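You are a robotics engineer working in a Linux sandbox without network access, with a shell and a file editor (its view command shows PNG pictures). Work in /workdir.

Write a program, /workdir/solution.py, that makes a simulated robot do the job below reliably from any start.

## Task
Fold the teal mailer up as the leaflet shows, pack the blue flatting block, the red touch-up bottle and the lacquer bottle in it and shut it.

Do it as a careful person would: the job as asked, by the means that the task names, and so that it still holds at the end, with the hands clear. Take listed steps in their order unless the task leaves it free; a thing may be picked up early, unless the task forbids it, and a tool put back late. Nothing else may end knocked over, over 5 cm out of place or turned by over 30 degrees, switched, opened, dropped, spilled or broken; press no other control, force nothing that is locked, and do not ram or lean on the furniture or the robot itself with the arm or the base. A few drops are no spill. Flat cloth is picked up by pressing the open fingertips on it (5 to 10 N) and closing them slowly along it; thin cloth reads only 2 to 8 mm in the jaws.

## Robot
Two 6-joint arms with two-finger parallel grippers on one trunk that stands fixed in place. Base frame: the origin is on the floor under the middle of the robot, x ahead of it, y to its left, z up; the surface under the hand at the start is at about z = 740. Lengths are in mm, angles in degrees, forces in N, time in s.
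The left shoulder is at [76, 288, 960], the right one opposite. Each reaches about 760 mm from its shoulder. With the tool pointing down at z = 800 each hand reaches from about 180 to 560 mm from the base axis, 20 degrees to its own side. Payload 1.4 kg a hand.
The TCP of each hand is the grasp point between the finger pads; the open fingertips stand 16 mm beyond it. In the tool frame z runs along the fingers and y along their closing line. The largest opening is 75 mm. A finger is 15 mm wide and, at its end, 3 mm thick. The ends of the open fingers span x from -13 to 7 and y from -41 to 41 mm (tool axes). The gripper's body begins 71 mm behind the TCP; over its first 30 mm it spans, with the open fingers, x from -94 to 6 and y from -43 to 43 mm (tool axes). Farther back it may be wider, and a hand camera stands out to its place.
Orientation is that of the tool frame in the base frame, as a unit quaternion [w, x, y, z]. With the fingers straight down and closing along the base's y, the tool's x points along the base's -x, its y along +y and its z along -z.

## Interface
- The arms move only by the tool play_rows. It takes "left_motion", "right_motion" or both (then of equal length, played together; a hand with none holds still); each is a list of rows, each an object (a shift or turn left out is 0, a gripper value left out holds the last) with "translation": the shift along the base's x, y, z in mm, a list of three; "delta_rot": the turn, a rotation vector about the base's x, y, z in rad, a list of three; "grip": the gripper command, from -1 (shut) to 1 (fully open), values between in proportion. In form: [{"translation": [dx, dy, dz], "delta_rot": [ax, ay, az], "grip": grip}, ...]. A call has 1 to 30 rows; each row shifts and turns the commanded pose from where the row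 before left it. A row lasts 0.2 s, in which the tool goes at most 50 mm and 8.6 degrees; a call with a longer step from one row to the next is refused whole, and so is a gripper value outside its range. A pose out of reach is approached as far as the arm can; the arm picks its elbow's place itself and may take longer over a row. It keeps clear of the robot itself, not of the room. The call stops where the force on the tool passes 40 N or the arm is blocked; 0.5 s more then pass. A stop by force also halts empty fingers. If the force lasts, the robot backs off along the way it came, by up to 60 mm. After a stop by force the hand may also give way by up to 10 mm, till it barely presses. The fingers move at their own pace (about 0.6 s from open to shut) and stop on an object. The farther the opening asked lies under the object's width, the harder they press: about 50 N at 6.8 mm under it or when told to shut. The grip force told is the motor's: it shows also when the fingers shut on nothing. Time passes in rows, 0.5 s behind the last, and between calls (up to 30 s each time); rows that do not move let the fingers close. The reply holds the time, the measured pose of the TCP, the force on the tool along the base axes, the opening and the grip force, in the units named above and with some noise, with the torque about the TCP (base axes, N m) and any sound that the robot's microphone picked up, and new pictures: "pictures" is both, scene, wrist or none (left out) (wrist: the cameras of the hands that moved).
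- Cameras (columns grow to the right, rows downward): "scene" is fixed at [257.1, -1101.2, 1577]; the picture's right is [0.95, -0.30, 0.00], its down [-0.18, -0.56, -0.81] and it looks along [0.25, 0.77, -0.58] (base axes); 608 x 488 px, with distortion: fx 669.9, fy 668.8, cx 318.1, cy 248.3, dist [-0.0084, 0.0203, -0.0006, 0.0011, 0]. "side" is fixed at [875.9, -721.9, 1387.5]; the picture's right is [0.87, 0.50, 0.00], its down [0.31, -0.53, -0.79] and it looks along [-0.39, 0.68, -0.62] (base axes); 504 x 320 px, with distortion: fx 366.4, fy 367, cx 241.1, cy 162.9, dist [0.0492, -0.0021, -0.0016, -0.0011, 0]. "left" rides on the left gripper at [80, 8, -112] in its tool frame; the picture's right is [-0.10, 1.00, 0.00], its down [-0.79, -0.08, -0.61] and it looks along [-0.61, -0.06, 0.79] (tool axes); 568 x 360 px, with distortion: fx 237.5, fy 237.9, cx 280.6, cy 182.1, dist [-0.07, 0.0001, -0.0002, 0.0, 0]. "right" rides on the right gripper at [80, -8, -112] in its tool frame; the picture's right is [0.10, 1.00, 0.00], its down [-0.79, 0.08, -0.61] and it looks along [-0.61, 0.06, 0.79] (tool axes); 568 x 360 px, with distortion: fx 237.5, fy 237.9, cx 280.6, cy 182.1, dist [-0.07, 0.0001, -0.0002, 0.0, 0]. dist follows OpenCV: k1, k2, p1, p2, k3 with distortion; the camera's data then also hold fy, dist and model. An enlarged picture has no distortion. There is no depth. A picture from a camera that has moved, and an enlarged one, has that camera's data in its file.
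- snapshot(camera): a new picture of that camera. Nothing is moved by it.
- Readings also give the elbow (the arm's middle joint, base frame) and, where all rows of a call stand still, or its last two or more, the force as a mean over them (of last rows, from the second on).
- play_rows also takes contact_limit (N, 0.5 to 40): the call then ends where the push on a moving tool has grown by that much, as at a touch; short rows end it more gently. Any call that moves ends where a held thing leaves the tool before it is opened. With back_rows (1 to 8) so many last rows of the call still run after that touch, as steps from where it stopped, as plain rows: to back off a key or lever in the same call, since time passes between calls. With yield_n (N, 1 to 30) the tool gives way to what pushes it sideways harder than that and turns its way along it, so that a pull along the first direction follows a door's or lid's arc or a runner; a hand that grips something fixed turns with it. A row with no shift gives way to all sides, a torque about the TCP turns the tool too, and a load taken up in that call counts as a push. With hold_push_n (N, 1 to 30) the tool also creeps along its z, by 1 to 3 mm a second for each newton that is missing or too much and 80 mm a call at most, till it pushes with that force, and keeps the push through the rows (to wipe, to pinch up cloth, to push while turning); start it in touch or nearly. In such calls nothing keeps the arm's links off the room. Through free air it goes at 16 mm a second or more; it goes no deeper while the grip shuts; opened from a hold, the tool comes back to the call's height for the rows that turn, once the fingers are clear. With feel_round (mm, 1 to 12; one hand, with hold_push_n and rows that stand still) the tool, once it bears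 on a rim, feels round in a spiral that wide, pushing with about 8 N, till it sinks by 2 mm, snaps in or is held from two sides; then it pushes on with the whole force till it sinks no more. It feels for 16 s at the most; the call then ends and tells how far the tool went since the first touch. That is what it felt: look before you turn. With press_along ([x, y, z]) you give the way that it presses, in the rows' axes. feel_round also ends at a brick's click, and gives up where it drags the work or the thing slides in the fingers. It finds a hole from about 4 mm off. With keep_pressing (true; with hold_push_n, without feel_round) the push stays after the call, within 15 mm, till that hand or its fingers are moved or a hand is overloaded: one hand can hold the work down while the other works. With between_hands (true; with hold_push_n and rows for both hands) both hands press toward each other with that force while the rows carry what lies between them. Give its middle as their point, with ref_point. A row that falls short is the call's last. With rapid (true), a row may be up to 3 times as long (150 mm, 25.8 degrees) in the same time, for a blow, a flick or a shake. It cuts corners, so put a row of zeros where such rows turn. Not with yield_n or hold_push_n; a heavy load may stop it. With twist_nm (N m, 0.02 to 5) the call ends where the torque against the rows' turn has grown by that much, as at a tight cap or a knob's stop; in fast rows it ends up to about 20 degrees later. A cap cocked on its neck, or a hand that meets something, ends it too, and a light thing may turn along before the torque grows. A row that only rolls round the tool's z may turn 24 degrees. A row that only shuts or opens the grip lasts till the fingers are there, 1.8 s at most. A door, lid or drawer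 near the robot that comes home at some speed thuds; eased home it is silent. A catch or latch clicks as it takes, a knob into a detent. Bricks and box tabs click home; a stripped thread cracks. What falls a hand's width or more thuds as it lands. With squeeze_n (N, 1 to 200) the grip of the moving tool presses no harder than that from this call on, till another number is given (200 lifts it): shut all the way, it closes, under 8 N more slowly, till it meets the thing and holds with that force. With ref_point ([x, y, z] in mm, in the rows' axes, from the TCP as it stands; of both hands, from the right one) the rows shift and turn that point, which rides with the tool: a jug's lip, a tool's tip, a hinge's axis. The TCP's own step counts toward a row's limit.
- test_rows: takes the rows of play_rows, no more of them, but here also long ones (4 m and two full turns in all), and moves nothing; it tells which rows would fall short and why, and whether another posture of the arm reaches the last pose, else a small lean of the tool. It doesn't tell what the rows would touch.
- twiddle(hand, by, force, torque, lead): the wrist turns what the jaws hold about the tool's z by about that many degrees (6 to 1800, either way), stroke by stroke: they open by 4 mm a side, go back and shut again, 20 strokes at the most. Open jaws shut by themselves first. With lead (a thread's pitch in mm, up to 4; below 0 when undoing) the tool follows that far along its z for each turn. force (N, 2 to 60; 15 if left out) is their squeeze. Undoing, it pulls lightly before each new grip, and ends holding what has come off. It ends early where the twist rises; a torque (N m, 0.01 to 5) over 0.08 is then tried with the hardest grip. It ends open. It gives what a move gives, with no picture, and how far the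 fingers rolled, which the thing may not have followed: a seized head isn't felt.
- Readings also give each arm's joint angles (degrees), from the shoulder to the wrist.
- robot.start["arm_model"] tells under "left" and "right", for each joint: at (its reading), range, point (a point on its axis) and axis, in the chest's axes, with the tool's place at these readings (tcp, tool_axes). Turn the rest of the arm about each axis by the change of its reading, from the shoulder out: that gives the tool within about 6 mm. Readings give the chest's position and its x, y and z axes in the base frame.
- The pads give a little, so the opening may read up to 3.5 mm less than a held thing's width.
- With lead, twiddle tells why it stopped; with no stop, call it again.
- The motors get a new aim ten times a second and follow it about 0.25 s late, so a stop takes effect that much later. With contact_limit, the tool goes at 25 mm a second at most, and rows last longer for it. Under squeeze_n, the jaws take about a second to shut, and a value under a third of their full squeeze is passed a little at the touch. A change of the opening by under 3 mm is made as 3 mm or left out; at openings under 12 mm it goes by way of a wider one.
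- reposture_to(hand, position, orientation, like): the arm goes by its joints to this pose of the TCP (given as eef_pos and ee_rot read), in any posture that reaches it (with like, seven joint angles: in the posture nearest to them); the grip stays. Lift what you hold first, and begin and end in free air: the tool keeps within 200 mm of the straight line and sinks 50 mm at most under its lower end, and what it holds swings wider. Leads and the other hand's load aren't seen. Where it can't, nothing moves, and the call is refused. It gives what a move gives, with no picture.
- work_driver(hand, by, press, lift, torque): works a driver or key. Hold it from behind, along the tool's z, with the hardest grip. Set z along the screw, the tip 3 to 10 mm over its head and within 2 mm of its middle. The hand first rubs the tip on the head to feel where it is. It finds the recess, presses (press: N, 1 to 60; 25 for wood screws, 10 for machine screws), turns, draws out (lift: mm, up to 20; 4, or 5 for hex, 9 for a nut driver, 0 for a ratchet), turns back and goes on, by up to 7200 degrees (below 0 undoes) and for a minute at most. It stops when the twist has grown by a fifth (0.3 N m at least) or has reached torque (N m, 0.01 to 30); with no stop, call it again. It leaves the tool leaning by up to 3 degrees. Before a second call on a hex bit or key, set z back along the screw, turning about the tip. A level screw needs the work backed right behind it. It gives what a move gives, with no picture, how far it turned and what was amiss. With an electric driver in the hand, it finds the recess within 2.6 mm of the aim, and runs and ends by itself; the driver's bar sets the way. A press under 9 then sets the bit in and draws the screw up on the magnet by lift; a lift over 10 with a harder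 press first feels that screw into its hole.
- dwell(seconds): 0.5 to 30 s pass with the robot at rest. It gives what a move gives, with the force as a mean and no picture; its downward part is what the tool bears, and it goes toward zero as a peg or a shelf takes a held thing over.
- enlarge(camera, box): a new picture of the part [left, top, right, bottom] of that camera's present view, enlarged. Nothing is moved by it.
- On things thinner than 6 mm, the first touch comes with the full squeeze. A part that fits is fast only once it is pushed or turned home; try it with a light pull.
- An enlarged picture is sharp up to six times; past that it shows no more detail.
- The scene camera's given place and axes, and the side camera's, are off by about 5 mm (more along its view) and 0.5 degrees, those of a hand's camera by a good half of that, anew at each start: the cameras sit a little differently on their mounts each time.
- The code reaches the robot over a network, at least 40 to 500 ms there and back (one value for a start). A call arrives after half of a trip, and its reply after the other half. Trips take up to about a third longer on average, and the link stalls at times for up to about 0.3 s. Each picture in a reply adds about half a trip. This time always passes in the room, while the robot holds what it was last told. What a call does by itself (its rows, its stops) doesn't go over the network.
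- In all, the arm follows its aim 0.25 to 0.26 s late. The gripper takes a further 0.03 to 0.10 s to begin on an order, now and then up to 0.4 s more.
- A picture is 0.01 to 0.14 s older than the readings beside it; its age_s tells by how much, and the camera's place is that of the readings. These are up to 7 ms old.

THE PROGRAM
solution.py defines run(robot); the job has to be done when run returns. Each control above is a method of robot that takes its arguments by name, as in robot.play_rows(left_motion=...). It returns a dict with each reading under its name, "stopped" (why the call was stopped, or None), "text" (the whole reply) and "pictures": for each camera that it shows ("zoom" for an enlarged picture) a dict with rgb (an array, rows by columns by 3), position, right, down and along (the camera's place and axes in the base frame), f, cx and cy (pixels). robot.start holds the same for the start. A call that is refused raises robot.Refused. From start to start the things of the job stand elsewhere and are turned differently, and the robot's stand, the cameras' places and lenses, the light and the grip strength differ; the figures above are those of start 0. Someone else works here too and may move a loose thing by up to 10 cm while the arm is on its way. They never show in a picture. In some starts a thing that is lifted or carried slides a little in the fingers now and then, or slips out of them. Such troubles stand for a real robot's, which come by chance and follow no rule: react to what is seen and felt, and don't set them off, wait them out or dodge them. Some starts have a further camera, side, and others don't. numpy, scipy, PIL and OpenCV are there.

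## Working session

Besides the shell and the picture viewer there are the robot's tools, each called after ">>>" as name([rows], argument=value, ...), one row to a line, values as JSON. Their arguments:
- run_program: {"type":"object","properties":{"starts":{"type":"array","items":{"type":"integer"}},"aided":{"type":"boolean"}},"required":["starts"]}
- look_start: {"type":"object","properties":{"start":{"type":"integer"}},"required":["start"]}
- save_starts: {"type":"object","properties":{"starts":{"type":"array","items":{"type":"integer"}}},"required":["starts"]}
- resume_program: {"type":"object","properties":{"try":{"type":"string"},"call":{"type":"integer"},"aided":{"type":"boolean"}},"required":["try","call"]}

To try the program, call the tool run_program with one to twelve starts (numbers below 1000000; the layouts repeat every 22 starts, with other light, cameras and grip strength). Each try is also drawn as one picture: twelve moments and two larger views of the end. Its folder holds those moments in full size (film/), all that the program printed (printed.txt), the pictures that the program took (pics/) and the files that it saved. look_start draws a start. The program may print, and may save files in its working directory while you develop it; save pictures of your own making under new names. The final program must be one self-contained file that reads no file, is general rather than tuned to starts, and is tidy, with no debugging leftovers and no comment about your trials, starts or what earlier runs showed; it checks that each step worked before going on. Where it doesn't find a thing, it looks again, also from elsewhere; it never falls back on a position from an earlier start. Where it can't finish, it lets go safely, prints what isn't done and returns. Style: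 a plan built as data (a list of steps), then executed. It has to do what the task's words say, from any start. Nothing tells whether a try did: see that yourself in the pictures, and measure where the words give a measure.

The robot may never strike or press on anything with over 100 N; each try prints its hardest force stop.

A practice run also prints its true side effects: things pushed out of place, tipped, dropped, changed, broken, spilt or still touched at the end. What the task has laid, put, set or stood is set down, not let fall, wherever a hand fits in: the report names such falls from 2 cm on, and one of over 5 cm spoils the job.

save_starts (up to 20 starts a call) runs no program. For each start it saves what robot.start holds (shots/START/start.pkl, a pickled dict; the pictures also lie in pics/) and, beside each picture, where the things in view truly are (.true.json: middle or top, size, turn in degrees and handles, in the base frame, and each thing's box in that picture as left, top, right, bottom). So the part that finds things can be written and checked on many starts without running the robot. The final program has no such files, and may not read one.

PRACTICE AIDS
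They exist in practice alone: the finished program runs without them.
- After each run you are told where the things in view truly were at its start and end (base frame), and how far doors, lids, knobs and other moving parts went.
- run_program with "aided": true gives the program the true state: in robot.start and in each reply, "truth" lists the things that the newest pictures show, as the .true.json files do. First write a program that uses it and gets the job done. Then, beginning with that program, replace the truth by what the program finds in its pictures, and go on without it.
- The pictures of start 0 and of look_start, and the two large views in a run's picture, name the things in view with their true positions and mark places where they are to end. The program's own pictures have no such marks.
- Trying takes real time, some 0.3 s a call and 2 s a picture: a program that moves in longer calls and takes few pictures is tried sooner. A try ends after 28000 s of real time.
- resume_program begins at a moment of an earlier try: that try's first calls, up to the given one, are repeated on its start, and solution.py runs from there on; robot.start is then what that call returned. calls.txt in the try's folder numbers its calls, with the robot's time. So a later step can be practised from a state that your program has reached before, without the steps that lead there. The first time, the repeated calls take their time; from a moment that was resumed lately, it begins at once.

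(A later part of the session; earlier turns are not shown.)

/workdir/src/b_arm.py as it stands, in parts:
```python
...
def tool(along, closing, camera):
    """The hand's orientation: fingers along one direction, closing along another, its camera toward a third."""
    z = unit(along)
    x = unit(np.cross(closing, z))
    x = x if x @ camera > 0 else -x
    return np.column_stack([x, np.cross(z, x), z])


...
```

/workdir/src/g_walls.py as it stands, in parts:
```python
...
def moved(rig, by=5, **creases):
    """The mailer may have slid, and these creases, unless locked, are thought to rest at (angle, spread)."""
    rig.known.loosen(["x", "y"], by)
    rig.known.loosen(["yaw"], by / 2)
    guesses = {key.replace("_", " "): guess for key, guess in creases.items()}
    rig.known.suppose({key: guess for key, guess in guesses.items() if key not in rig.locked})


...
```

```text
truly, at the start (base frame, mm): teal mailer middle [458.0, 71.0, 741.0], turned -79.0 degrees; blue flatting block middle [619.0, -130.0, 750.0], turned 114.0 degrees; teal mailer inside top [462.0, 71.0, 743.0], turned -79.0 degrees; red touch-up bottle middle [536.0, 385.0, 760.0], turned 117.0 degrees; lacquer bottle middle [636.0, 336.0, 760.0], turned 73.0 degrees; teal mailer right front ear middle [399.0, -46.0, 741.0], turned to -0.0 degrees (shut 90.0, open 0.0); teal mailer front wall middle [378.0, 55.0, 741.0], turned to 0.0 degrees (shut 90.0, open 0.0); teal mailer left front ear middle [360.0, 158.0, 741.0], turned to -0.0 degrees (shut 90.0, open 0.0); teal mailer left inner wall middle [422.0, 257.0, 741.0], turned to -0.0 degrees (shut 90.0, open 0.0); teal mailer left wall top middle [429.0, 222.0, 741.0], turned to -0.0 degrees (shut 90.0, open 0.0); teal mailer right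 outer wall middle [480.0, -46.0, 741.0], turned to -0.0 degrees (shut 90.0, open 0.0); teal mailer right wall top middle [487.0, -81.0, 741.0], turned to -0.0 degrees (shut 90.0, open 0.0); teal mailer left outer wall middle [435.0, 187.0, 741.0], turned to -0.0 degrees (shut 90.0, open 0.0); teal mailer right inner wall middle [493.0, -115.0, 741.0], turned to -0.0 degrees (shut 90.0, open 0.0); teal mailer left back ear middle [517.0, 188.0, 741.0], turned to 0.0 degrees (shut 90.0, open 0.0); teal mailer right back ear middle [556.0, -16.0, 741.0], turned to 0.0 degrees (shut 90.0, open 0.0)
truly, at the end (base frame, mm): teal mailer middle [415.0, -25.0, 741.0], turned -90.0 degrees; blue flatting block middle [417.0, -55.0, 753.0], turned 2.0 degrees; teal mailer inside top [419.0, -25.0, 743.0], turned -90.0 degrees; red touch-up bottle middle [436.0, 12.0, 763.0], turned 108.0 degrees; lacquer bottle middle [403.0, 3.0, 763.0], turned 69.0 degrees; teal mailer right wall top middle [415.0, -107.0, 806.0], turned to 91.8 degrees (shut 90.0, open 0.0); teal mailer right front ear middle [387.0, -107.0, 773.0], turned to 89.4 degrees (shut 90.0, open 0.0); teal mailer right outer wall middle [415.0, -111.0, 774.0], turned to 89.6 degrees (shut 90.0, open 0.0); teal mailer right inner wall middle [415.0, -104.0, 775.0], turned to 87.6 degrees (shut 90.0, open 0.0); teal mailer right lid wing middle [417.0, -98.0, 781.0], turned to 93.6 degrees (shut 90.0, open 0.0); teal mailer right back ear middle [442.0, -107.0, 772.0], turned to 89.4 degrees (shut 90.0, open 0.0); teal mailer left wall top middle [415.0, 58.0, 806.0], turned to 90.9 degrees (shut 90.0, open 0.0); teal mailer left front ear middle [387.0, 58.0, 773.0], turned to 89.4 degrees (shut 90.0, open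 0.0); teal mailer left outer wall middle [415.0, 61.0, 774.0], turned to 89.6 degrees (shut 90.0, open 0.0); teal mailer lid middle [415.0, -25.0, 804.0], turned to 91.5 degrees (shut 90.0, open 0.0); teal mailer front wall middle [365.0, -25.0, 774.0], turned to 89.2 degrees (shut 90.0, open 0.0)
truly, parts that move: teal mailer right front ear turns from 90 (shut) to 0 (open) degrees: -0 at the start, -12.5 to 154.8 on the way, 89.4 at the end; teal mailer front wall turns from 90 (shut) to 0 (open) degrees: 0 at the start, -15.2 to 141 on the way, 89.2 at the end; teal mailer left front ear turns from 90 (shut) to 0 (open) degrees: -0 at the start, -12.5 to 154.9 on the way, 89.4 at the end; teal mailer left inner wall turns from 90 (shut) to 0 (open) degrees: -0 at the start, -0 to 109.3 on the way, 88.5 at the end; teal mailer left wall top turns from 90 (shut) to 0 (open) degrees: -0 at the start, -0.4 to 98.2 on the way, 90.9 at the end; teal mailer right outer wall turns from 90 (shut) to 0 (open) degrees: -0 at the start, -1.9 to 90.4 on the way, 89.6 at the end; teal mailer right wall top turns from 90 (shut) to 0 (open) degrees: -0 at the start, -0.5 to 96.1 on the way, 91.8 at the end; teal mailer left outer wall turns from 90 (shut) to 0 (open) degrees: -0 at the start, -0.2 to 90.4 on the way, 89.6 at the end
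Could not turn the blank to face the robot: the right hand kept missing the blue flatting block

start 81: the program ran to its end; ended at 1432 s after 697 calls; force stops 0; side effects: none; picture: runs/102_start81/film.png
truly, at the start (base frame, mm): teal mailer middle [504.0, -31.0, 741.0], turned 166.0 degrees; blue flatting block middle [511.0, -377.0, 750.0], turned -77.0 degrees; teal mailer inside top [503.0, -35.0, 743.0], turned 166.0 degrees; red touch-up bottle middle [560.0, 169.0, 760.0], turned -161.0 degrees; lacquer bottle middle [433.0, 256.0, 760.0], turned 150.0 degrees; teal mailer right lid wing middle [370.0, -164.0, 741.0], turned to 0.0 degrees (shut 90.0, open 0.0); teal mailer right back ear middle [384.0, -84.0, 741.0], turned to 0.0 degrees (shut 90.0, open 0.0); teal mailer right inner wall middle [320.0, 14.0, 741.0], turned to -0.0 degrees (shut 90.0, open 0.0); teal mailer right front ear middle [422.0, 71.0, 741.0], turned to -0.0 degrees (shut 90.0, open 0.0); teal mailer right wall top middle [354.0, 5.0, 741.0], turned to -0.0 degrees (shut 90.0, open 0.0); teal mailer right outer wall middle [389.0, -3.0, 741.0], turned to -0.0 degrees (shut 90.0, open 0.0); teal mailer lid middle [465.0, -188.0, 741.0], turned to -0.0 degrees (shut 90.0, open 0.0); teal mailer back wall middle [485.0, -111.0, 741.0], turned to -0.0 degrees (shut 90.0, open 0.0); teal mailer tuck flap middle [447.0, -262.0, 741.0], turned to -0.0 degrees (shut 90.0, open 0.0); teal mailer front wall middle [523.0, 47.0, 741.0], turned to 0.0 degrees (shut 90.0, open 0.0); teal mailer left lid wing middle [561.0, -211.0, 741.0], turned to 0.0 degrees (shut 90.0, open 0.0)
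truly, at the end (base frame, mm): teal mailer middle [393.0, -12.0, 741.0], turned -93.0 degrees; blue flatting block middle [390.0, -45.0, 753.0], turned -4.0 degrees; teal mailer inside top [397.0, -13.0, 743.0], turned -93.0 degrees; lacquer bottle middle [378.0, 10.0, 763.0], turned 153.0 degrees; teal mailer right wall top middle [388.0, -95.0, 806.0], turned to 91.7 degrees (shut 90.0, open 0.0); teal mailer left wall top middle [397.0, 70.0, 806.0], turned to 91.2 degrees (shut 90.0, open 0.0); teal mailer right front ear middle [360.0, -93.0, 773.0], turned to 89.4 degrees (shut 90.0, open 0.0); teal mailer right outer wall middle [388.0, -98.0, 774.0], turned to 89.6 degrees (shut 90.0, open 0.0); teal mailer left front ear middle [370.0, 72.0, 773.0], turned to 89.4 degrees (shut 90.0, open 0.0); teal mailer right inner wall middle [388.0, -91.0, 775.0], turned to 87.6 degrees (shut 90.0, open 0.0); teal mailer left outer wall middle [398.0, 74.0, 774.0], turned to 89.6 degrees (shut 90.0, open 0.0); teal mailer right lid wing middle [390.0, -86.0, 781.0], turned to 91.0 degrees (shut 90.0, open 0.0); teal mailer left inner wall middle [397.0, 66.0, 775.0], turned to 88.2 degrees (shut 90.0, open 0.0); teal mailer right back ear middle [415.0, -96.0, 772.0], turned to 89.4 degrees (shut 90.0, open 0.0); teal mailer left lid wing middle [399.0, 60.0, 781.0], turned to 94.3 degrees (shut 90.0, open 0.0); teal mailer left back ear middle [424.0, 69.0, 772.0], turned to 89.4 degrees (shut 90.0, open 0.0)
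truly, parts that move: teal mailer right lid wing turns from 90 (shut) to 0 (open) degrees: 0 at the start, 0 to 152.3 on the way, 91 at the end; teal mailer right back ear turns from 90 (shut) to 0 (open) degrees: 0 at the start, -26 to 162.1 on the way, 89.4 at the end; teal mailer right inner wall turns from 90 (shut) to 0 (open) degrees: -0 at the start, -0 to 111.4 on the way, 87.6 at the end; teal mailer right front ear turns from 90 (shut) to 0 (open) degrees: -0 at the start, -11.5 to 149.7 on the way, 89.4 at the end; teal mailer right wall top turns from 90 (shut) to 0 (open) degrees: -0 at the start, -1.7 to 98.4 on the way, 91.7 at the end; teal mailer right outer wall turns from 90 (shut) to 0 (open) degrees: -0 at the start, -4 to 90.5 on the way, 89.6 at the end; teal mailer lid turns from 90 (shut) to 0 (open) degrees: -0 at the start, -13.6 to 91.5 on the way, 91.2 at the end; teal mailer back wall turns from 90 (shut) to 0 (open) degrees: -0 at the start, -0.3 to 147.1 on the way, 91.2 at the end

start 87: the program ran to its end; ended at 1429 s after 726 calls; force stops 0; side effects: none; picture: runs/102_start87/film.png
truly, at the start (base frame, mm): teal mailer middle [505.0, 110.0, 741.0], turned 121.0 degrees; blue flatting block middle [372.0, -231.0, 750.0], turned 23.0 degrees; teal mailer inside top [502.0, 108.0, 743.0], turned 121.0 degrees; red touch-up bottle middle [361.0, 356.0, 760.0], turned -7.0 degrees; lacquer bottle middle [527.0, 444.0, 760.0], turned 86.0 degrees; teal mailer right inner wall middle [407.0, 272.0, 741.0], turned to -0.0 degrees (shut 90.0, open 0.0); teal mailer right back ear middle [383.0, 157.0, 741.0], turned to 0.0 degrees (shut 90.0, open 0.0); teal mailer right wall top middle [425.0,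 242.0, 741.0], turned to -0.0 degrees (shut 90.0, open 0.0); teal mailer tuck flap middle [302.0, -13.0, 741.0], turned to -0.0 degrees (shut 90.0, open 0.0); teal mailer right outer wall middle [444.0, 211.0, 741.0], turned to -0.0 degrees (shut 90.0, open 0.0); teal mailer right lid wing middle [317.0, 110.0, 741.0], turned to 0.0 degrees (shut 90.0, open 0.0); teal mailer lid middle [367.0, 26.0, 741.0], turned to -0.0 degrees (shut 90.0, open 0.0); teal mailer left lid wing middle [418.0, -58.0, 741.0], turned to 0.0 degrees (shut 90.0, open 0.0); teal mailer right front ear middle [520.0, 240.0, 741.0], turned to -0.0 degrees (shut 90.0, open 0.0); teal mailer back wall middle [435.0, 67.0, 741.0], turned to -0.0 degrees (shut 90.0, open 0.0); teal mailer left back ear middle [490.0, -21.0, 741.0], turned to 0.0 degrees (shut 90.0, open 0.0)
truly, at the end (base frame, mm): teal mailer middle [389.0, -16.0, 741.0], turned -93.0 degrees; blue flatting block middle [390.0, -47.0, 753.0], turned -2.0 degrees; red touch-up bottle middle [408.0, 19.0, 763.0], turned -20.0 degrees; lacquer bottle middle [377.0, 8.0, 763.0], turned 65.0 degrees; teal mailer right wall top middle [385.0, -99.0, 806.0], turned to 92.9 degrees (shut 90.0, open 0.0); teal mailer right front ear middle [357.0, -97.0, 773.0], turned to 89.4 degrees (shut 90.0, open 0.0); teal mailer right outer wall middle [384.0, -102.0, 774.0], turned to 89.6 degrees (shut 90.0, open 0.0); teal mailer right inner wall middle [385.0, -95.0, 775.0], turned to 86.5 degrees (shut 90.0, open 0.0); teal mailer right lid wing middle [387.0, -90.0, 781.0], turned to 92.5 degrees (shut 90.0, open 0.0); teal mailer left wall top middle [393.0, 66.0, 806.0], turned to 91.0 degrees (shut 90.0, open 0.0); teal mailer right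 back ear middle [411.0, -100.0, 772.0], turned to 89.4 degrees (shut 90.0, open 0.0); teal mailer left front ear middle [365.0, 68.0, 773.0], turned to 89.4 degrees (shut 90.0, open 0.0); teal mailer left outer wall middle [393.0, 70.0, 774.0], turned to 89.6 degrees (shut 90.0, open 0.0); teal mailer left inner wall middle [393.0, 62.0, 775.0], turned to 88.4 degrees (shut 90.0, open 0.0); teal mailer left lid wing middle [394.0, 58.0, 781.0], turned to 89.4 degrees (shut 90.0, open 0.0); teal mailer left back ear middle [420.0, 65.0, 772.0], turned to 89.4 degrees (shut 90.0, open 0.0)
truly, parts that move: teal mailer right inner wall turns from 90 (shut) to 0 (open) degrees: -0 at the start, -0 to 110.7 on the way, 86.5 at the end; teal mailer right back ear turns from 90 (shut) to 0 (open) degrees: 0 at the start, -19.8 to 166.7 on the way, 89.4 at the end; teal mailer right wall top turns from 90 (shut) to 0 (open) degrees: -0 at the start, -0 to 97.4 on the way, 92.9 at the end; teal mailer tuck flap turns from 90 (shut) to 0 (open) degrees: -0 at the start, -0.1 to 137.1 on the way, 88.9 at the end; teal mailer right outer wall turns from 90 (shut) to 0 (open) degrees: -0 at the start, -2.1 to 90.5 on the way, 89.6 at the end; teal mailer right lid wing turns from 90 (shut) to 0 (open) degrees: 0 at the start, 0 to 158.9 on the way, 92.5 at the end; teal mailer lid turns from 90 (shut) to 0 (open) degrees: -0 at the start, -13.2 to 91.5 on the way, 90.7 at the end; teal mailer left lid wing turns from 90 (shut) to 0 (open) degrees: 0 at the start, 0 to 150.4 on the way, 89.4 at the end

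start 89: the program ran to its end; ended at 1284 s after 671 calls; force stops 0; side effects: none; picture: runs/102_start89/film.png
truly, at the start (base frame, mm): teal mailer middle [477.0, 5.0, 741.0], turned -141.0 degrees; blue flatting block middle [521.0, -408.0, 750.0], turned 161.0 degrees; teal mailer inside top [480.0, 2.0, 743.0], turned -141.0 degrees; red touch-up bottle middle [383.0, 147.0, 760.0], turned 162.0 degrees; lacquer bottle middle [496.0, 266.0, 760.0], turned -123.0 degrees; teal mailer right inner wall middle [331.0, -115.0, 741.0], turned to -0.0 degrees (shut 90.0, open 0.0); teal mailer right wall top middle [358.0, -93.0, 741.0], turned to -0.0 degrees (shut 90.0, open 0.0); teal mailer right outer wall middle [386.0, -70.0, 741.0], turned to -0.0 degrees (shut 90.0, open 0.0); teal mailer right front ear middle [346.0, 1.0, 741.0], turned to -0.0 degrees (shut 90.0, open 0.0); teal mailer right back ear middle [448.0, -123.0, 741.0], turned to 0.0 degrees (shut 90.0, open 0.0); teal mailer front wall middle [426.0, 68.0, 741.0], turned to 0.0 degrees (shut 90.0, open 0.0); teal mailer left front ear middle [507.0, 133.0, 741.0], turned to -0.0 degrees (shut 90.0, open 0.0); teal mailer right lid wing middle [504.0, -181.0, 741.0], turned to 0.0 degrees (shut 90.0, open 0.0); teal mailer back wall middle [529.0, -58.0, 741.0], turned to -0.0 degrees (shut 90.0, open 0.0); teal mailer left outer wall middle [569.0, 80.0, 741.0], turned to -0.0 degrees (shut 90.0, open 0.0); teal mailer left wall top middle [597.0, 103.0, 741.0], turned to -0.0 degrees (shut 90.0, open 0.0)
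truly, at the end (base frame, mm): teal mailer middle [379.0, -5.0, 741.0], turned -93.0 degrees; blue flatting block middle [382.0, -38.0, 753.0], turned 178.0 degrees; teal mailer inside top [383.0, -5.0, 743.0], turned -93.0 degrees; red touch-up bottle middle [405.0, 32.0, 763.0], turned -175.0 degrees; lacquer bottle middle [371.0, 25.0, 763.0], turned -124.0 degrees; teal mailer right wall top middle [375.0, -87.0, 806.0], turned to 92.8 degrees (shut 90.0, open 0.0); teal mailer right front ear middle [347.0, -86.0, 773.0], turned to 89.4 degrees (shut 90.0, open 0.0); teal mailer right outer wall middle [375.0, -91.0, 774.0], turned to 89.6 degrees (shut 90.0, open 0.0); teal mailer left wall top middle [383.0, 78.0, 807.0], turned to 89.6 degrees (shut 90.0, open 0.0); teal mailer right inner wall middle [375.0, -84.0, 775.0], turned to 86.6 degrees (shut 90.0, open 0.0); teal mailer right lid wing middle [377.0, -79.0, 781.0], turned to 90.4 degrees (shut 90.0, open 0.0); teal mailer right back ear middle [402.0, -89.0, 772.0], turned to 89.4 degrees (shut 90.0, open 0.0); teal mailer left front ear middle [355.0, 79.0, 773.0], turned to 89.4 degrees (shut 90.0, open 0.0); teal mailer left outer wall middle [383.0, 81.0, 774.0], turned to 89.6 degrees (shut 90.0, open 0.0); teal mailer left inner wall middle [383.0, 74.0, 775.0], turned to 89.8 degrees (shut 90.0, open 0.0); teal mailer left lid wing middle [385.0, 70.0, 781.0], turned to 89.1 degrees (shut 90.0, open 0.0)
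truly, parts that move: teal mailer right inner wall turns from 90 (shut) to 0 (open) degrees: -0 at the start, -0 to 111.1 on the way, 86.6 at the end; teal mailer right wall top turns from 90 (shut) to 0 (open) degrees: -0 at the start, -0.8 to 98.4 on the way, 92.8 at the end; teal mailer right outer wall turns from 90 (shut) to 0 (open) degrees: -0 at the start, -2.2 to 90.5 on the way, 89.6 at the end; teal mailer right front ear turns from 90 (shut) to 0 (open) degrees: -0 at the start, -10.7 to 156.8 on the way, 89.4 at the end; teal mailer right back ear turns from 90 (shut) to 0 (open) degrees: 0 at the start, -22.6 to 165.4 on the way, 89.4 at the end; teal mailer front wall turns from 90 (shut) to 0 (open) degrees: 0 at the start, -15.8 to 140.1 on the way, 89.2 at the end; teal mailer left front ear turns from 90 (shut) to 0 (open) degrees: -0 at the start, -10.7 to 152.3 on the way, 89.4 at the end; teal mailer right lid wing turns from 90 (shut) to 0 (open) degrees: 0 at the start, 0 to 151.5 on the way, 90.4 at the end
```

```bash
cd /workdir; cat > chk.sh <<'E'
for d in runs/$1_start*; do echo "== $d: $(tail -1 $d/log.txt | cut -c1-40) strokes $(grep -c ^stroke $d/log.txt)"; awk '/^--/{s=$2" "$3" "$4} /passed its limit|blocked|FAILED|CRASH|REFUSED|thud|left the tool.*XX/{print "   ", s, substr($0,1,130)}' $d/log.txt; for t in "blue fl" "red tou" "lacquer"; do grep "! moved.*$t" $d/log.txt | tail -1 | sed 's/.*\] \[/[/' | tr '\n' ' '; done; echo; done
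E
sh chk.sh 102; awk '/== step 1/,/== step 2/' runs/102_start80/log.txt | cut -c1-200 | grep -v "spot cream\|^look\|^stroke" | head -70
```

```text
== runs/102_start72: == end 19 call 665 strokes 2
[404.0 -41.0 753.0] 0 [423.0 23.0 763.0] 0 [392.0 14.0 763.0] 0 
== runs/102_start73: == end 19 call 699 strokes 1
[367.0 -38.0 753.0] 0 [391.0 29.0 763.0] 0 [360.0 19.0 763.0] 0 
== runs/102_start74: == end 19 call 715 strokes 4
[398.0 -31.0 757.0] 0 [425.0 31.0 763.0] 0 [394.0 23.0 763.0] 0 
== runs/102_start75: == end 19 call 706 strokes 2
    fold_front [] 216 # 232 stopped in row 1 (right hand): the force on the tool passed its limit at 40 N (the readings are from after the stop); the co
[397.0 -45.0 753.0] 0 [421.0 21.0 763.0] 0 [383.0 13.0 763.0] 0 
== runs/102_start76: == end 19 call 707 strokes 5
[397.0 -37.0 753.0] 0 [415.0 28.0 763.0] 0 [384.0 20.0 763.0] 0 
== runs/102_start77: == end 19 call 727 strokes 6
[398.0 -39.0 753.0] 0 [419.0 29.0 763.0] 0 [388.0 19.0 763.0] 0 
== runs/102_start78: == end 19 call 739 strokes 6
[386.0 -41.0 753.0] 0 [412.0 21.0 764.0] 0 [379.0 13.0 763.0] 0 
== runs/102_start79: == end 19 call 686 strokes 4
[394.0 -45.0 754.0] 0 [417.0 21.0 763.0] 0 [385.0 13.0 763.0] 0 
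== runs/102_start80: == end 19 call 714 strokes 1
    clear_bench [] 58 FAILED 115 [clear_bench park take] Trouble('the right hand kept missing the blue flatting block') 
[422.0 -51.0 753.0] 0 [441.0 14.0 763.0] 0 [409.0 6.0 763.0] 0 
== runs/102_start81: == end 19 call 697 strokes 5
[400.0 -44.0 753.0] 0 [421.0 21.0 763.0] 0 [387.0 9.0 763.0] 0 
== runs/102_start87: == end 19 call 726 strokes 8
[399.0 -42.0 753.0] 0 [416.0 22.0 763.0] 0 [390.0 11.0 763.0] 0 
== runs/102_start89: == end 19 call 671 strokes 3
[392.0 -35.0 753.0] 0 [414.0 33.0 763.0] 0 [374.0 26.0 763.0] 0 
== step 1 turn the blank to face the robot call 58
-- clear_bench [] 58
spot red left 0.88 [540. 377.8 760. ] 0.00 True T[536, 385, 760] y117.0 t0
gap 30.8 [542.5 378.1 750.6] 9.2 24 14.0
! moved 66 red tou [536.0 385.0 760.0] [528.0 445.0 773.0] 0
! moved 67 red tou [528.0 445.0 773.0] [525.0 447.0 771.0] 0
! moved 70 red tou [525.0 447.0 767.0] [526.0 447.0 762.0] 0
parked [530.5 440.2 762.4]
spot red left 0.87 [531.6 439.5 760. ] 0.00 True T[525, 447, 760] y124.0 t0
gap 31.1 [642.4 324.3 749.2] 2.4 24 14.0
! moved 81 lacquer [636.0 336.0 762.0] [564.0 548.0 775.0] 1
! moved 85 lacquer [564.0 548.0 771.0] [564.0 548.0 765.0] 1
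! moved 86 lacquer [564.0 548.0 765.0] [564.0 548.0 760.0] 0
parked [572. 540.9 763.8]
spot blue right 0.78 [ 664.2 -119.1 750. ] 110.0 True T[619, -130, 750] y114.0 t0
spot blue right 0.21 [ 640.5 -127.9 750. ] 114.0 True T[619, -130, 750] y114.0 t0
spot blue right 0.41 [ 616.8 -170.7 750. ] 20.0 True T[619, -130, 750] y114.0 t0
spot blue right 0.72 [ 614.2 -139.8 750. ] 110.0 True T[619, -130, 750] y114.0 t0
spot blue right 1.00 [ 641.2 -131.8 750. ] 114.0 True T[619, -130, 750] y114.0 t0
spot blue right 0.20 [ 623.6 -129.2 750. ] 28.0 True T[619, -130, 750] y114.0 t0
spot blue right 0.43 [ 615.8 -170.1 750. ] 20.0 True T[619, -130, 750] y114.0 t0
spot blue right 0.62 [ 596.2 -135.6 750. ] 104.0 True T[619, -130, 750] y114.0 t0
spot blue right 0.80 [ 621.3 -142. 750. ] 104.0 True T[619, -130, 750] y114.0 t0
spot blue right 0.91 [ 655.2 -130.5 750. ] 110.0 True T[619, -130, 750] y114.0 t0
spot blue right 0.83 [ 616.6 -142.7 750. ] 112.0 True T[619, -130, 750] y114.0 t0
spot blue right 0.98 [ 645.7 -132. 750. ] 114.0 True T[619, -130, 750] y114.0 t0
FAILED 115 [clear_bench park take] Trouble('the right hand kept missing the blue flatting block') 
-- clear_bench [] 127
spot blue right 0.48 [ 629.4 -131.7 750. ] 130.0 True T[619, -130, 750] y114.0 t0
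spot blue right 0.69 [ 608.8 -143.5 750. ] 114.0 True T[619, -130, 750] y114.0 t0
spot blue right 0.77 [ 614.3 -139.2 750. ] 114.0 True T[619, -130, 750] y114.0 t0
gap 59.6 [ 613.7 -138.5 743.6] 24.0 24 8.8
! moved 141 blue fl [618.0 -129.0 750.0] [599.0 -302.0 764.0] 1
! moved 142 blue fl [599.0 -302.0 764.0] [597.0 -304.0 761.0] 1
! moved 146 blue fl [597.0 -304.0 761.0] [596.0 -304.0 755.0] 1
! moved 147 blue fl [596.0 -304.0 755.0] [596.0 -304.0 750.0] 0
parked [ 585.5 -323.4 755.4]
spot blue right 0.77 [ 585.6 -324.1 750. ] 18.0 True T[596, -304, 750] y23.0 t0
-- turn_blank [] 150
-- calibrate [] 160
left [0.75] [471. 8.3 277.1] T[474, 15, 742] y-82.0 t0
right [0.74] [471.4 7.1 277.2] T[474, 15, 742] y-82.0 t0
scene [0.87] [-12.3 4. -1.7 -0.1 -0.6 -1.4] [ 0.5 -0.6 0.5 -0.4 -1.5 -2.5] [-0.4 1.2 -0.7 3.6 3. -1.6]
-- find_bench_edge [] 186
edge 343.0 0.24 344.0
-- clear_bench [] 189
== step 2 crease the front and back walls call 190
== step 10 fold the left side wall up and lock it call 453
-- hold_front [right] 453
pinch 2.3
-- fold_ear [left front] 458
-- fold_ear [left back] 458
-- right_back [left] 458
-- raise_side [left] 458
peek 465 [427.0, -25.0, 742.0] y-92.0 t0 front=90 LFE=92 LI=5 LO=81 LT=6 RBE=90 RFE=89 RI=87 RO=90 RT=92
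-- lock_side [left] 466
[-70.9 -12.3 26.7] 27.6 [0.1 0.2 1.6]
peek 468 [427.0, -25.0, 741.0] y-92.0 t0 front=90 LBE=91 LFE=92 LI=58 LO=89 LT=98 RBE=90 RFE=89 RI=87 RO=90 RT=92
[-80. -12.1 25. ] 9.4
peek 473 [427.0, -25.0, 742.0] y-92.0 t0 front=90 LBE=90 LFE=90 LI=109 LO=90 LT=71 RBE=90 RFE=89 RI=87 RO=90 RT=92
sq 10 [-81. -13.8 28.1] 9.2 12.0 [-0.1 -0.5 0.3]
 8 [-80.7 -15. 26.3] 9.2 [-0.8 0.4 11.2]
# 478 heard: click
 16 [-81.5 -17.3 24.4] 9.4 [-1.9 0.1 16. ]
peek 479 [427.0, -25.0, 741.0] y-92.0 t0 front=90 LBE=90 LFE=90 LI=100 LO=90 LT=80 RBE=90 RFE=89 RI=87 RO=90 RT=92
== step 11 press the left side wall home call 485
-- let_go [] 485
-- seat_side [left] 492
[-76.4 -5.2 67.3]
peek 498 [427.0, -25.0, 741.0] y-92.0 t0 back=89 front=90 LBE=90 LFE=90 LI=88 LO=90 LT=91 RT=92
```

```bash
cd /workdir; cat src/j_things.py
```

```text
# ---------------------------------------------------------------- the things to pack
LOOKOUTS = [(470, 300), (520, 110), (400, 450), (640, 300), (330, 170), (480, -60)]
WAITING_PLACES = {"left": [(x, y) for x in range(330, 571, 40) for y in (440, 490, 540)],
                  "right": [(590, -335), (600, -350), (585, -320)]}
# places in the box as u, v and the hand's pitch
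SLOTS = {"blue": (31, 2, 29), "red": (-36, 22, 39), "cream": (-26, -14, 21)}
SPARE_SLOTS = [(-36, 22, 39), (-44, -12, 21), (36, 22, 39), (40, -12, 21), (0, 22, 39), (0, -12, 21)]
# the robot's stand as a box: middle, axes, half sizes
STAND = (vec(0, 0, 0), np.eye(3), vec(165, 1000, 855))
PITCHES = (8, 24, 36, 48, 56)
SEEN, CLEARLY_SEEN = 0.42, 0.6


def look_out(rig, hand, x, y):
    """A picture of the bench round a point on the hand's own side, from high up."""
    arm, point = rig.arms[hand], vec(x, y * OUTWARD[hand], TABLE)
    poses = [watching(arm, point, distance, tilt, 0) for tilt in (0, 12) for distance in (400, 450, 350)]
    rig.move(hand, next((pose for pose in poses if arm.inverse(*pose)[1] > 8), rest_pose(hand)), gap=75)
    return rig.picture(hand)


def spot(thing, view, near=None, better_than=SEEN):
    """Note where a picture shows a thing, if it does so well enough. Gives the likeness."""
    likeness, p, R = thing.match(view, near)
    note("  spot", thing.colour, view.name, likeness, p, R is not None and bearing(R[:, 0]), R is not None and R[2, 2] > 0.9, truth_of(thing.name))
    if likeness > better_than:
        thing.p, thing.R = p, R
    return likeness


def find_things(rig, *things):
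    """Look for them from one place after another, till each has been seen clearly."""
    best = dict.fromkeys(things or rig.things, SEEN)
    for hand in {thing.hand: None for thing in best}:
        for x, y in LOOKOUTS:
            unclear = [thing for thing in best if thing.hand == hand and best[thing] < CLEARLY_SEEN]
            if unclear:
                view = look_out(rig, hand, x, y)
                best.update({thing: max(best[thing], spot(thing, view, better_than=best[thing])) for thing in unclear})
        rest(rig, hand)
    for thing, likeness in best.items():
        if likeness == SEEN:
            raise Trouble(f"the {thing.name} is nowhere to be seen")


def in_box(rig, point, margin=0):
    u, v, _ = rig.mailer.local(point)
    return bool(rig.locked) and abs(u) < 77 + margin and abs(v) < 46 + margin


def look_into_box(rig, hand, u):
    m = rig.mailer
    rig.move(hand, watching(rig.arms[hand], m.at(u, -35, 25), 300, -20, 0, 25))
    view = rig.picture(hand)
    view.allow_for_shade([m.at(*corner, 65) for corner in ((-82, -54), (82, -54), (82, 55), (-82, 55))])
    return view


def look_again(rig, thing):
    """Find a thing near its last known place, below the hand. False if it had to be searched for."""
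    if in_box(rig, thing.p, 50):
        side = np.clip(rig.mailer.local(thing.p)[0], -30, 30)
        views = (look_into_box(rig, thing.hand, u) for u in (side, 0, -side))
    else:
        views = [rig.picture(thing.hand)]
    if any(keep(rig, view) or spot(thing, view, thing.p) > SEEN for view in views):
        thing.missed_at = []
        return True
    thing.missed_at.append(thing.p)
    find_things(rig, thing)
    return False


def holding(thing, foot, way, pitch):
    """The pose that holds a thing which stands at a point, the fingers pointing down and that way."""
    R = tool(leaning(heading(way), pitch), heading(way + 90), -heading(way))
    return tip_at(foot + 3 * heading(way) + (13 if thing.height() > 25 else 9) * UP, R)


def room(rig, thing, poses, gap, carried=False):
    """How far the hand, and the thing if it is carried, keep from the other things, the mailer and the robot's stand."""
    balls = [(80, 0, -112, 24), (-44, 0, -150, 42)] + [(0, 0, 8, thing.size.max() / 2)] * carried
    balls += [(x, side * (gap / 2 + 1 + 20 * s), 16 - 87 * s, 3) for s in np.linspace(0, 1, 12) for side in (-1, 1)
              for x in np.linspace(3, -6 - 51 * s - 34 * s * s, 4)]
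    balls = np.array(balls)
    middles = np.array([p + balls[:, :3] @ R.T for p, R in poses])
    solids = [STAND] + [(other.p, other.R, other.size / 2) for other in rig.things if other is not thing]
    for name, (R, p) in rig.mailer.frames().items():
        low, high = PANELS[name][3].min(0), PANELS[name][3].max(0)
        if abs(R[2, 2]) < 0.8:
            solids.append((p + R @ vec(*(low + high), CARD) / 2, R, vec(*(high - low), CARD) / 2))
    beyond = np.array([np.abs((middles - p) @ R) - half for p, R, half in solids])
    return (np.linalg.norm(beyond.clip(0), axis=3) + beyond.max(3).clip(None, 0) - balls[:, 3]).min()


def best_hold(rig, thing, pitches, widest=65):
    """(merit, way, pitch, opening); a merit below zero means out of reach or no room."""
    arm = rig.arms[thing.hand]
    out = bearing(thing.p - arm.base)
    if thing.round and thing.R[2, 2] > 0.9:
        ways = [*(out + np.arange(-60, 61, 20)), *(rig.mailer["yaw"] + vec(0, 90, 180))]
    else:
        ways = [bearing(sign * axis) for axis in thing.R.T[2 * thing.round:] if abs(axis[2]) < 0.5 for sign in (-1, 1)]
    choices = [(-99, out, pitches[0], 75)]
    for way in ways:
        width = thing.width(way)
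        for pitch in pitches if width < widest else ():
            poses = [raised(holding(thing, thing.foot(), way, pitch), height) for height in (0, 25, 50, 70)]
            reach = min(arm.inverse(*poses[0])[1], arm.inverse(*poses[-1])[1]) - 5
            for gap, bonus in ((min(75, width + 26), 4), (width + 12, 0)):
                if in_box(rig, thing.p + gap / 2 * heading(way + 90)) != in_box(rig, thing.p + gap / 2 * heading(way - 90)):
                    continue
                merit = min(reach, room(rig, thing, poses, gap), 10 + bonus - 5 * (width > 50))
                choices.append((merit - (merit > 5) * (abs(wrap(way - out)) + abs(pitch - 24)) / 40, way, pitch, gap))
    return max(choices)


def take(rig, thing, pitches, widest=65):
    """Hover over a thing till it is seen to stay where it is, then grip it. Gives the way and pitch of the hand."""
    hand, arm = thing.hand, rig.arms[thing.hand]
    for _ in range(8):
        merit, way, pitch, gap = best_hold(rig, thing, pitches, widest)
        if merit < -4:
            raise Trouble(f"the {hand} hand cannot get at the {thing.name}")
        before = thing.p
        rig.move(hand, raised(holding(thing, thing.foot(), way, pitch), 75), gap=gap, squeeze_n=200)
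        rig.recover(hand)
        if not look_again(rig, thing):
            continue
        merit, new_way, pitch, gap = best_hold(rig, thing, [pitch], widest)
        if np.linalg.norm(thing.p - before) > 12 or merit < -4:
            continue
        pose, width = holding(thing, thing.foot(), new_way, pitch), thing.width(new_way)
        rig.move(hand, raised(pose, 72), gap=gap)
        settle(rig, hand, pose[0], (1, 1, 0), np.zeros(3), within=3)
        if rig.move(hand, raised(pose, 8), step=12):
            settle(rig, hand, pose[0], offset=np.zeros(3))
            rig.grip(hand, 0, squeeze_n=25)
            note("  gap", arm.gap, arm.tip(), new_way, pitch, merit)
            if width - 6 < arm.gap < width + 4:
                return new_way, pitch
        release(rig, thing, gap)
    raise Trouble(f"the {hand} hand kept missing the {thing.name}")


def release(rig, thing, gap, by=80 * UP):
    rig.grip(thing.hand, gap, squeeze_n=200)
    rig.shift(thing.hand, by, step=14)


def carry(rig, thing, route, goal):
    """Take a held thing along a route and set it down. False if it slipped out or had to be put back."""
    hand, arm = thing.hand, rig.arms[thing.hand]
    start, width = arm.pose(), arm.gap

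    def held():
        return arm.gap > width - 7 and "left the tool" not in (rig.stopped or "")

    arrived = rig.move(hand, *route, step=25) and held()
    if arrived:
        settle(rig, hand, route[-1][0], (1, 1, 0), np.zeros(3))
    if arrived and held() and rig.move(hand, raised(goal, 8), step=10):
        settle(rig, hand, raised(goal, 4)[0], offset=np.zeros(3), tries=1)
        if held() and np.linalg.norm(arm.pose()[0] - goal[0]) < 15:
            settle(rig, hand, raised(goal, 4)[0], offset=np.zeros(3), tries=1)
            rig.shift(hand, -6 * UP, step=3)
            thing.p, thing.R = goal[0] + goal[1] @ start[1].T @ (thing.p - start[0]), goal[1] @ start[1].T @ thing.R
            return True
    note("  SLIP", arm.gap, arm.tip(), rig.stopped)
    if held():
        rig.move(hand, raised(arm.pose(), start[0][2] + 95 - arm.pose()[0][2]), step=15)
        rig.recover(hand)
        rig.move(hand, *[raised(pose, start[0][2] + 95 - pose[0][2]) for pose in route[::-1] * arrived + [start]], step=25)
        rig.move(hand, start, step=12)
    else:
        thing.p = vec(*arm.tip()[:2], thing.p[2])
    release(rig, thing, min(75, width + 12), max(0, TABLE + 120 - arm.tip()[2]) * UP)
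    rig.recover(hand)
    look_again(rig, thing)
    return False


def beside_box(rig, hand):
    return rig.mailer.at(-185 * OUTWARD[hand], -25)


def over_the_bench(rig, thing, goal):
    """A route to above a pose: just clear of the bench, or higher, or round the lid if something stands in between."""
    start = rig.arms[thing.hand].aim
    beside = (start[0] + beside_box(rig, thing.hand) - thing.foot(), start[1])
    choices = []
    for height, way in [(12, []), (57, []), (90, [])] + [(88, [beside])] * bool(rig.locked):
        route = [raised(pose, height) for pose in (start, *way, (vec(*goal[0][:2], start[0][2]), goal[1]))]
        clear = room(rig, thing, rig.line(thing.hand, route, 15)[height // 15:], thing.size[1], True)
        choices.append((min(clear, 6) - height / 100, route))
    return max(choices, key=lambda choice: choice[0])[1]


def park(rig, thing):
    """Stand a thing aside, turned so that it is easy to pick up again."""
    hand, arm = thing.hand, rig.arms[thing.hand]
    places = np.array([vec(x, y, TABLE) for x, y in WAITING_PLACES[hand] if x > rig.edge + 70])
    others = np.array([other.p for other in rig.things if other is not thing])
    clear = np.minimum(off_the_blank(*rig.mailer.local(places).T[:2]) - 55,
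                       np.linalg.norm(places[:, None] - others, axis=2).min(1) - 105)
    foot = places[(np.linalg.norm(places - thing.p, axis=1) + np.abs(places[:, 1]) - 20 * clear.clip(None, 0)).argmin()]
    if clear.max() < -25:
        return
    rest(rig, OTHER[hand])
    way, pitch = take(rig, thing, PITCHES)
    width, out = thing.width(way), bearing(foot - arm.base)
    ways = [out - 65, out + 65, out - 45, out + 45] * int(width > 50) + [out]
    goals = [holding(thing, foot, way, pitch) for way in ways]
    goal = next((goal for goal in goals if arm.inverse(*raised(goal, 70))[1] > 8), goals[-1])
    if carry(rig, thing, over_the_bench(rig, thing, goal), goal):
        release(rig, thing, min(75, width + 22))
        note("  parked", thing.p)
        look_again(rig, thing)


def ready_to_pack(rig, thing, pitch):
    return best_hold(rig, thing, [pitch], 50)[0] > 2


def clear_bench(rig):
    """Move the things to where neither the blank nor the hands will pass."""
    for thing in sorted(rig.things, key=lambda thing: -thing.p[1]):
        for _ in range(3):
            x, y = thing.p[0], thing.p[1] * OUTWARD[thing.hand]
            aside = y > 420 if thing.round else y > 385 or (x > 570 and y > 305)
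            if not (aside and ready_to_pack(rig, thing, SLOTS[thing.colour][2])):
                park(rig, thing)
    rest(rig)


def free_slot(rig, thing):
    """Its own place in the box, or a spare one if a thing that slipped leaves no room there for it and the fingers."""
    def clearance(slot):
        points = np.array([rig.mailer.at(slot[0] + u, slot[1], 20) for u in (0, -22, 22)])
        return np.min([other.distance(points) - (16, 4, 4) for other in rig.things if other is not thing])

    own = SLOTS[thing.colour]
    return max([own] + SPARE_SLOTS, key=clearance) if thing.round and clearance(own) < 0 else own


def lies_well(rig, thing):
    """Whether it is in the box, clear of where the lid's wings and tuck flap go."""
    u, v, _ = rig.mailer.local(thing.p)
    half_u, half_v, _ = np.abs(rig.mailer.R.T @ thing.R) @ thing.size / 2 if thing.height() < 40 else thing.size / 2
    return in_box(rig, thing.p) and abs(u) + half_u < 69 and v - half_v > -35


def survey_packed(rig, hand, by):
    """Look where the box is now. What lies in it has gone with it."""
    before = rig.mailer
    packed = [thing for thing in rig.things if in_box(rig, thing.p)]
    moved(rig, by)
    survey(rig, hand)
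    for thing in packed:
        thing.p, thing.R = rig.mailer.at(*before.local(thing.p)), rig.mailer.R @ before.R.T @ thing.R


def put_in(rig, thing, u, v, pitch):
    """Pick a thing up and stand it at a place in the box. False if it did not get there."""
    width = thing.width(take(rig, thing, [pitch], 50)[0])
    m, beside = rig.mailer, beside_box(rig, thing.hand)

    def at(foot):
        return holding(thing, foot, bearing(m.v), pitch)

    route = over_the_bench(rig, thing, at(beside)) + [at(beside + 86 * UP), at(m.at(u, v - 22, 86)), at(m.at(u, v, 72))]
    if not carry(rig, thing, route, at(m.at(u, v, CARD))):
        return False
    release(rig, thing, width + 7, 85 * UP - 10 * m.v)
    peek(rig, thing.hand), note(truth_of(thing.name), truth_of("teal mailer"))
    rig.move(thing.hand, at(beside - 15 * m.v + 110 * UP))
    return True


def pack(rig, colour):
    """Get a thing into the box. One that is awkward to pick up, or lies badly in the box, is stood aside first."""
    thing = next(thing for thing in rig.things if thing.colour == colour)
    rest(rig, OTHER[thing.hand])
    for _ in range(6):
        u, v, pitch = free_slot(rig, thing)
        if lies_well(rig, thing) or in_box(rig, thing.p) and best_hold(rig, thing, PITCHES)[0] < 0:
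            return
        if in_box(rig, thing.p) or not ready_to_pack(rig, thing, pitch):
            park(rig, thing)
        elif put_in(rig, thing, u, v, pitch):
            survey_packed(rig, thing.hand, 4)
            return
        else:
            rest(rig, thing.hand)
            survey_packed(rig, thing.hand, 8)
            view = look_into_box(rig, thing.hand, 0)
            for other in rig.things:
                if in_box(rig, other.p):
                    spot(other, view, other.p, CLEARLY_SEEN)
            rest(rig, thing.hand)
    raise Trouble(f"the {thing.name} kept slipping")
```

```bash
cd /workdir; head -22 runs/102_start80/log.txt | cut -c1-200; grep -n "^scene" runs/102_start80/log.txt | cut -c1-200; sed -n 86,116p runs/102_start80/trace.txt | sed 's/ l tip.*|//' | cut -c1-100 | awk 'NR%2==0'; sed -n 226,235p runs/102_start75/trace.txt | cut -c1-170; ls runs/102_start80/v0[89]*right* runs/102_start80/v1[01]*right* runs/102_start75/v23*
```

```text
== step 0 find the blank and the things to pack call 0
-- find_blank [] 0
blank [450. 80. 280.] 0.85 T[458, 71, 741] y-79.0 t0
-- calibrate [] 5
left [0.74] [461.9 72.9 280.8] T[458, 71, 741] y-79.0 t0
right [0.74] [455.1 63.9 280. ] T[458, 71, 741] y-79.0 t0
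scene [0.88] [-11.7 3.9 -1.6 -0.1 -0.6 -1.2] [ 0.5 -0.6 0.6 -0.5 -1.5 -2.4] [-0.4 1.4 -0.9 3.5 3.1 -1.6]
-- find_things [] 35
spot blue right 0.30 [ 604.8 -173.1 750. ] 108.0 True T[619, -130, 750] y114.0 t0
spot blue right 0.73 [ 615.5 -139. 750. ] 108.0 True T[619, -130, 750] y114.0 t0
spot red left 0.70 [534.7 375.4 760. ] 0.00 True T[536, 385, 760] y117.0 t0
spot cream left 0.58 [630.5 324.2 760. ] 0.00 True T[636, 336, 760] y73.0 t0
spot cream left 0.61 [636.7 326. 760. ] 0.00 True T[636, 336, 760] y73.0 t0
-- find_bench_edge [] 45
guess 339 3.6
feel 320 15.6 True [321.7 89.8 724.4] [ 0.6 -1. 0.5]
feel 355 -4.1 True [356.2 89.9 744.1] [-4. 0.7 12.5]
edge 344.0 0.20 339
== step 1 turn the blank to face the robot call 58
-- clear_bench [] 58
spot red left 0.88 [540. 377.8 760. ] 0.00 True T[536, 385, 760] y117.0 t0
gap 30.8 [542.5 378.1 750.6] 9.2 24 14.0
7:scene [0.88] [-11.7 3.9 -1.6 -0.1 -0.6 -1.2] [ 0.5 -0.6 0.6 -0.5 -1.5 -2.4] [-0.4 1.4 -0.9 3.5 3.1 -1.6]
66:scene [0.87] [-12.3 4. -1.7 -0.1 -0.6 -1.4] [ 0.5 -0.6 0.5 -0.4 -1.5 -2.5] [-0.4 1.2 -0.7 3.6 3. -1.6]
87 shift r tip[ 358 -231 203] aim[ 359 -231 204] g75 F[0 0 0]
89 park r tip[ 358 -231 203] aim[ 359 -231 204] g75 F[1 1 0]
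91 take r tip[228 130 88] aim[227 126 84] g75 F[ 0 -4 0]
93 take r tip[219 180 87] aim[216 177 84] g75 F[ 0 -2 0]
95 find_things r tip[ 331 -212 185] aim[ 332 -212 187] g75 F[-1 2 0]
97 find_things r tip[ 219 -126 187] aim[ 218 -129 187] g75 F[ 1 -1 -1]
99 take r tip[229 130 94] aim[228 124 84] g75 F[0 0 0]
101 take r tip[224 150 77] aim[224 152 84] g75 F[-1 0 0]
103 look_out r tip[ 331 -212 185] aim[ 332 -212 187] g75 F[0 1 0]
105 look_out r tip[ 219 -129 189] aim[ 218 -129 187] g75 F[ 0 -2 -1]
107 find_things r tip[ 360 -232 204] aim[ 359 -231 204] g75 F[1 1 0]
109 take r tip[223 106 84] aim[221 107 84] g75 F[ 1 -4 0]
111 take r tip[228 138 93] aim[231 131 84] g75 F[0 1 0]
113 take r tip[225 165 73] aim[226 166 84] g75 F[0 3 0]
115 take r tip[230 134 96] aim[231 126 84] g75 F[0 2 0]
226 sweep l tip[ -6 -51 48] aim[ -2 -54 44] g0 F[-1 -4 0] | r tip[54 25 4] aim[50 26 3] g0 F[ 1 0 22]
227 sweep l tip[ -6 -42 43] aim[ -2 -38 42] g0 F[-2 -4 3] | r tip[54 25 4] aim[50 26 3] g0 F[ 1 -1 21]
228 sweep l tip[ -6 -38 42] aim[ -1 -33 45] g0 F[-1 -4 2] | r tip[54 25 4] aim[50 26 3] g0 F[ 1 -1 20]
229 sweep l tip[ -5 -27 38] aim[ 0 -19 43] g0 F[ 0 -3 3] | r tip[54 25 4] aim[50 26 3] g0 F[-1 -1 21]
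230 sweep l tip[ -5 -21 32] aim[-1 -7 37] g0 F[-2 -6 7] | r tip[54 25 4] aim[50 26 3] g0 F[ 1 -1 19]
231 sweep l tip[ -6 -20 31] aim[-1 -2 37] g0 F[-2 -8 7] | r tip[54 26 4] aim[50 26 3] g0 F[ 0 0 20]
232 sweep l tip[ -6 -15 36] aim[ 0 2 39] g0 F[ 0 -1 2] | r tip[47 28 9] aim[50 26 3] g0 F[ 0 0 -1]
233 fold_front l tip[ -6 -15 36] aim[ -6 -15 36] g0 F[ 0 -1 2] | r tip[47 28 9] aim[47 28 9] g0 F[ 0 0 -1]
234 call l tip[ -6 -15 36] aim[ -6 -15 36] g0 F[ 0 -1 2] | r tip[49 28 8] aim[47 28 9] g0 F[0 0 0]
235 fold_front l tip[ -4 -93 51] aim[ -5 -92 57] g0 F[ 1 0 -3] | r tip[49 28 8] aim[47 28 9] g0 F[0 0 1]
runs/102_start75/v233_scene.jpg
runs/102_start80/v091_right.jpg
runs/102_start80/v093_right.jpg
runs/102_start80/v100_right.jpg
runs/102_start80/v102_right.jpg
runs/102_start80/v109_right.jpg
runs/102_start80/v111_right.jpg
runs/102_start80/v113_right.jpg
runs/102_start80/v115_right.jpg
```

```bash
cd /workdir; python mont.py m.jpg 3 560 runs/102_start80/v091_right.jpg runs/102_start80/v093_right.jpg runs/102_start80/v109_right.jpg runs/102_start80/v111_right.jpg runs/102_start80/v113_right.jpg runs/102_start75/v233_scene.jpg; grep -n "class Thing" -A95 src/c_see.py src/d_fit.py src/a_geo.py | cut -d- -f3- | cut -c1-150
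```

```text
src/c_see.py:206:class Thing:
    """A thing to pack: points of its surface by colour, the ways it can lie, and where it was last seen."""

    def __init__(self, name, hand, colour, size):
        self.name, self.hand, self.colour, self.size = name, hand, colour, vec(*size)
        self.round = size[0] == size[1]
        self.p, self.R, self.missed_at = None, np.eye(3), []
        if self.round:
            self.parts = {colour: self.rings((15, 2, 0.5), (12.5, 5, 1.5)),
                          "black": self.rings((8, 11, 0), (8, 19, 1), (7, 20, 9), (3, 20, 9))}
            self.stances = [(np.eye(3), [0]), (turn(vec(0, 1, 0), 90), range(0, 360, 15))]
        else:
            signs = np.array([(x, y, z) for x in np.linspace(-1, 1, 5) for y in (-1, 0, 1) for z in (-1, 1)])
            self.parts = {colour: (signs * (self.size / 2 - 1), None)}
            self.stances = [(np.eye(3), range(0, 180, 10)), (turn(vec(1, 0, 0), 90), range(0, 180, 10))]

    @staticmethod
    def rings(*rings):
        """Points and normals on rings of (radius, height, how much they face up)."""
        ways = [heading(angle) for angle in range(0, 360, 30)]
        return (np.array([radius * way + z * UP for radius, z, _ in rings for way in ways]),
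                np.array([unit(way + up * UP) for _, _, up in rings for way in ways]))

    def height(self, R=None):
        R = self.R if R is None else R
        return self.size[np.abs(R[2]).argmax()]

    def width(self, way):
        """Across a level direction."""
        return self.size[0 if self.round else np.abs(heading(way + 90) @ self.R).argmax()]

    def distance(self, points):
        x, y, z = np.abs((points - self.p) @ self.R).T
        reach = np.c_[np.hypot(x, y), 0 * y, z] if self.round else np.c_[x, y, z]
        return np.linalg.norm((reach - self.size / 2).clip(0), axis=1)

    def foot(self):
        return vec(*self.p[:2], TABLE)

    def likeness(self, view, places, R):
        """How well the picture shows it at each of these places, from 0 to 1."""
        total = np.ones(len(places))
        for colour, (points, normals) in self.parts.items():
            facing = np.ones(len(points)) if normals is None else np.clip(normals @ R.T @ unit(view.p - places[0]), 0, 0.4)
            total *= view.at(view.colours[colour], places[:, None] + points @ R.T) @ facing / (facing.sum() + 1e-3)
        round_about = places[:, None] + [self.size.max() * heading(angle) for angle in range(0, 360, 30)]
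        ground = view.at(view.colours["bench"], round_about) + (view.at(view.teal, round_about) > 0.06)
        if not self.round:
            ray = unit(places[0] - view.p)
            ways = np.array([turn(ray, angle) @ unit(np.cross(ray, view.R[:, 0])) for angle in range(0, 360, 20)])
            blur = 2 + 1.5 * np.linalg.norm(places[0] - view.p) / view.f[0]
            outline = ways * (np.abs(ways @ R) @ self.size / 2 + blur)[:, None]
            total *= 1 - view.at(view.colours[self.colour], places[:, None] + outline).mean(1)
        if self.colour == "cream":
            total *= ramp(view.at(view.colours["red"], places[:, None] + self.parts["cream"][0] @ R.T).mean(1), 0.15, 0.03)
        return total ** (1 / len(self.parts)) * ramp(ground.mean(1), 0.3, 0.7)

    def match(self, view, near=None, within=130, cell=4):
        """Its likeness, middle and axes where the picture shows it best."""
        xs, ys = np.arange(200, 800, cell), np.arange(-600, 600, cell)
        grid = bench_grid(xs, ys, 22)
        hint = np.prod([cv2.blur(view.at(view.colours[colour], grid), (9, 9)) for colour in self.parts], 0)
        hint *= cv2.blur(np.abs(view.at(view.label, grid)), (25, 25)) ** 2
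        hint *= np.linalg.norm(grid - view.p, axis=2) < 2.3 * view.f[0]
        if near is not None:
            hint *= np.linalg.norm((grid - near)[..., :2], axis=2) < within
        best = (0.0, None, None)
        for _ in range(5):
            seed = grid.reshape(-1, 3)[hint.argmax()]
            hint *= np.linalg.norm(grid - seed, axis=2) > 30
            for k, (stance, yaws) in enumerate(self.stances):
                middle = vec(*seed[:2], TABLE + self.height(stance) / 2)
                for span, steps in ((21, 15), (4, 9)):
                    offsets = np.linspace(-span, span, steps)
                    places = middle + (bench_grid(offsets, offsets) - TABLE * UP).reshape(-1, 3)
                    scores = np.array([self.likeness(view, places, turn(UP, yaw) @ stance) for yaw in yaws])
                    weights = np.exp(60 * (scores - scores.max()))
                    middle, yaw = weights.sum(0) @ places / weights.sum(), yaws[weights.sum(1).argmax()]
                    yaws = yaw + np.linspace(-8, 8, 9) if len(yaws) > 1 else yaws
                misses = sum(np.linalg.norm(middle - place) < 45 for place in self.missed_at if near is None)
                likeness = scores.max() * (0.75 if k else 1) * 0.8 ** misses
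                if likeness > best[0]:
                    best = (likeness, middle, turn(UP, yaw) @ stance)
        return best


def make_things():
    return [Thing("blue flatting block", "right", "blue", (60, 38, 20)),
            Thing("red touch-up bottle", "left", "red", (32, 32, 40)),
            Thing("lacquer bottle", "left", "cream", (32, 32, 40))]
```

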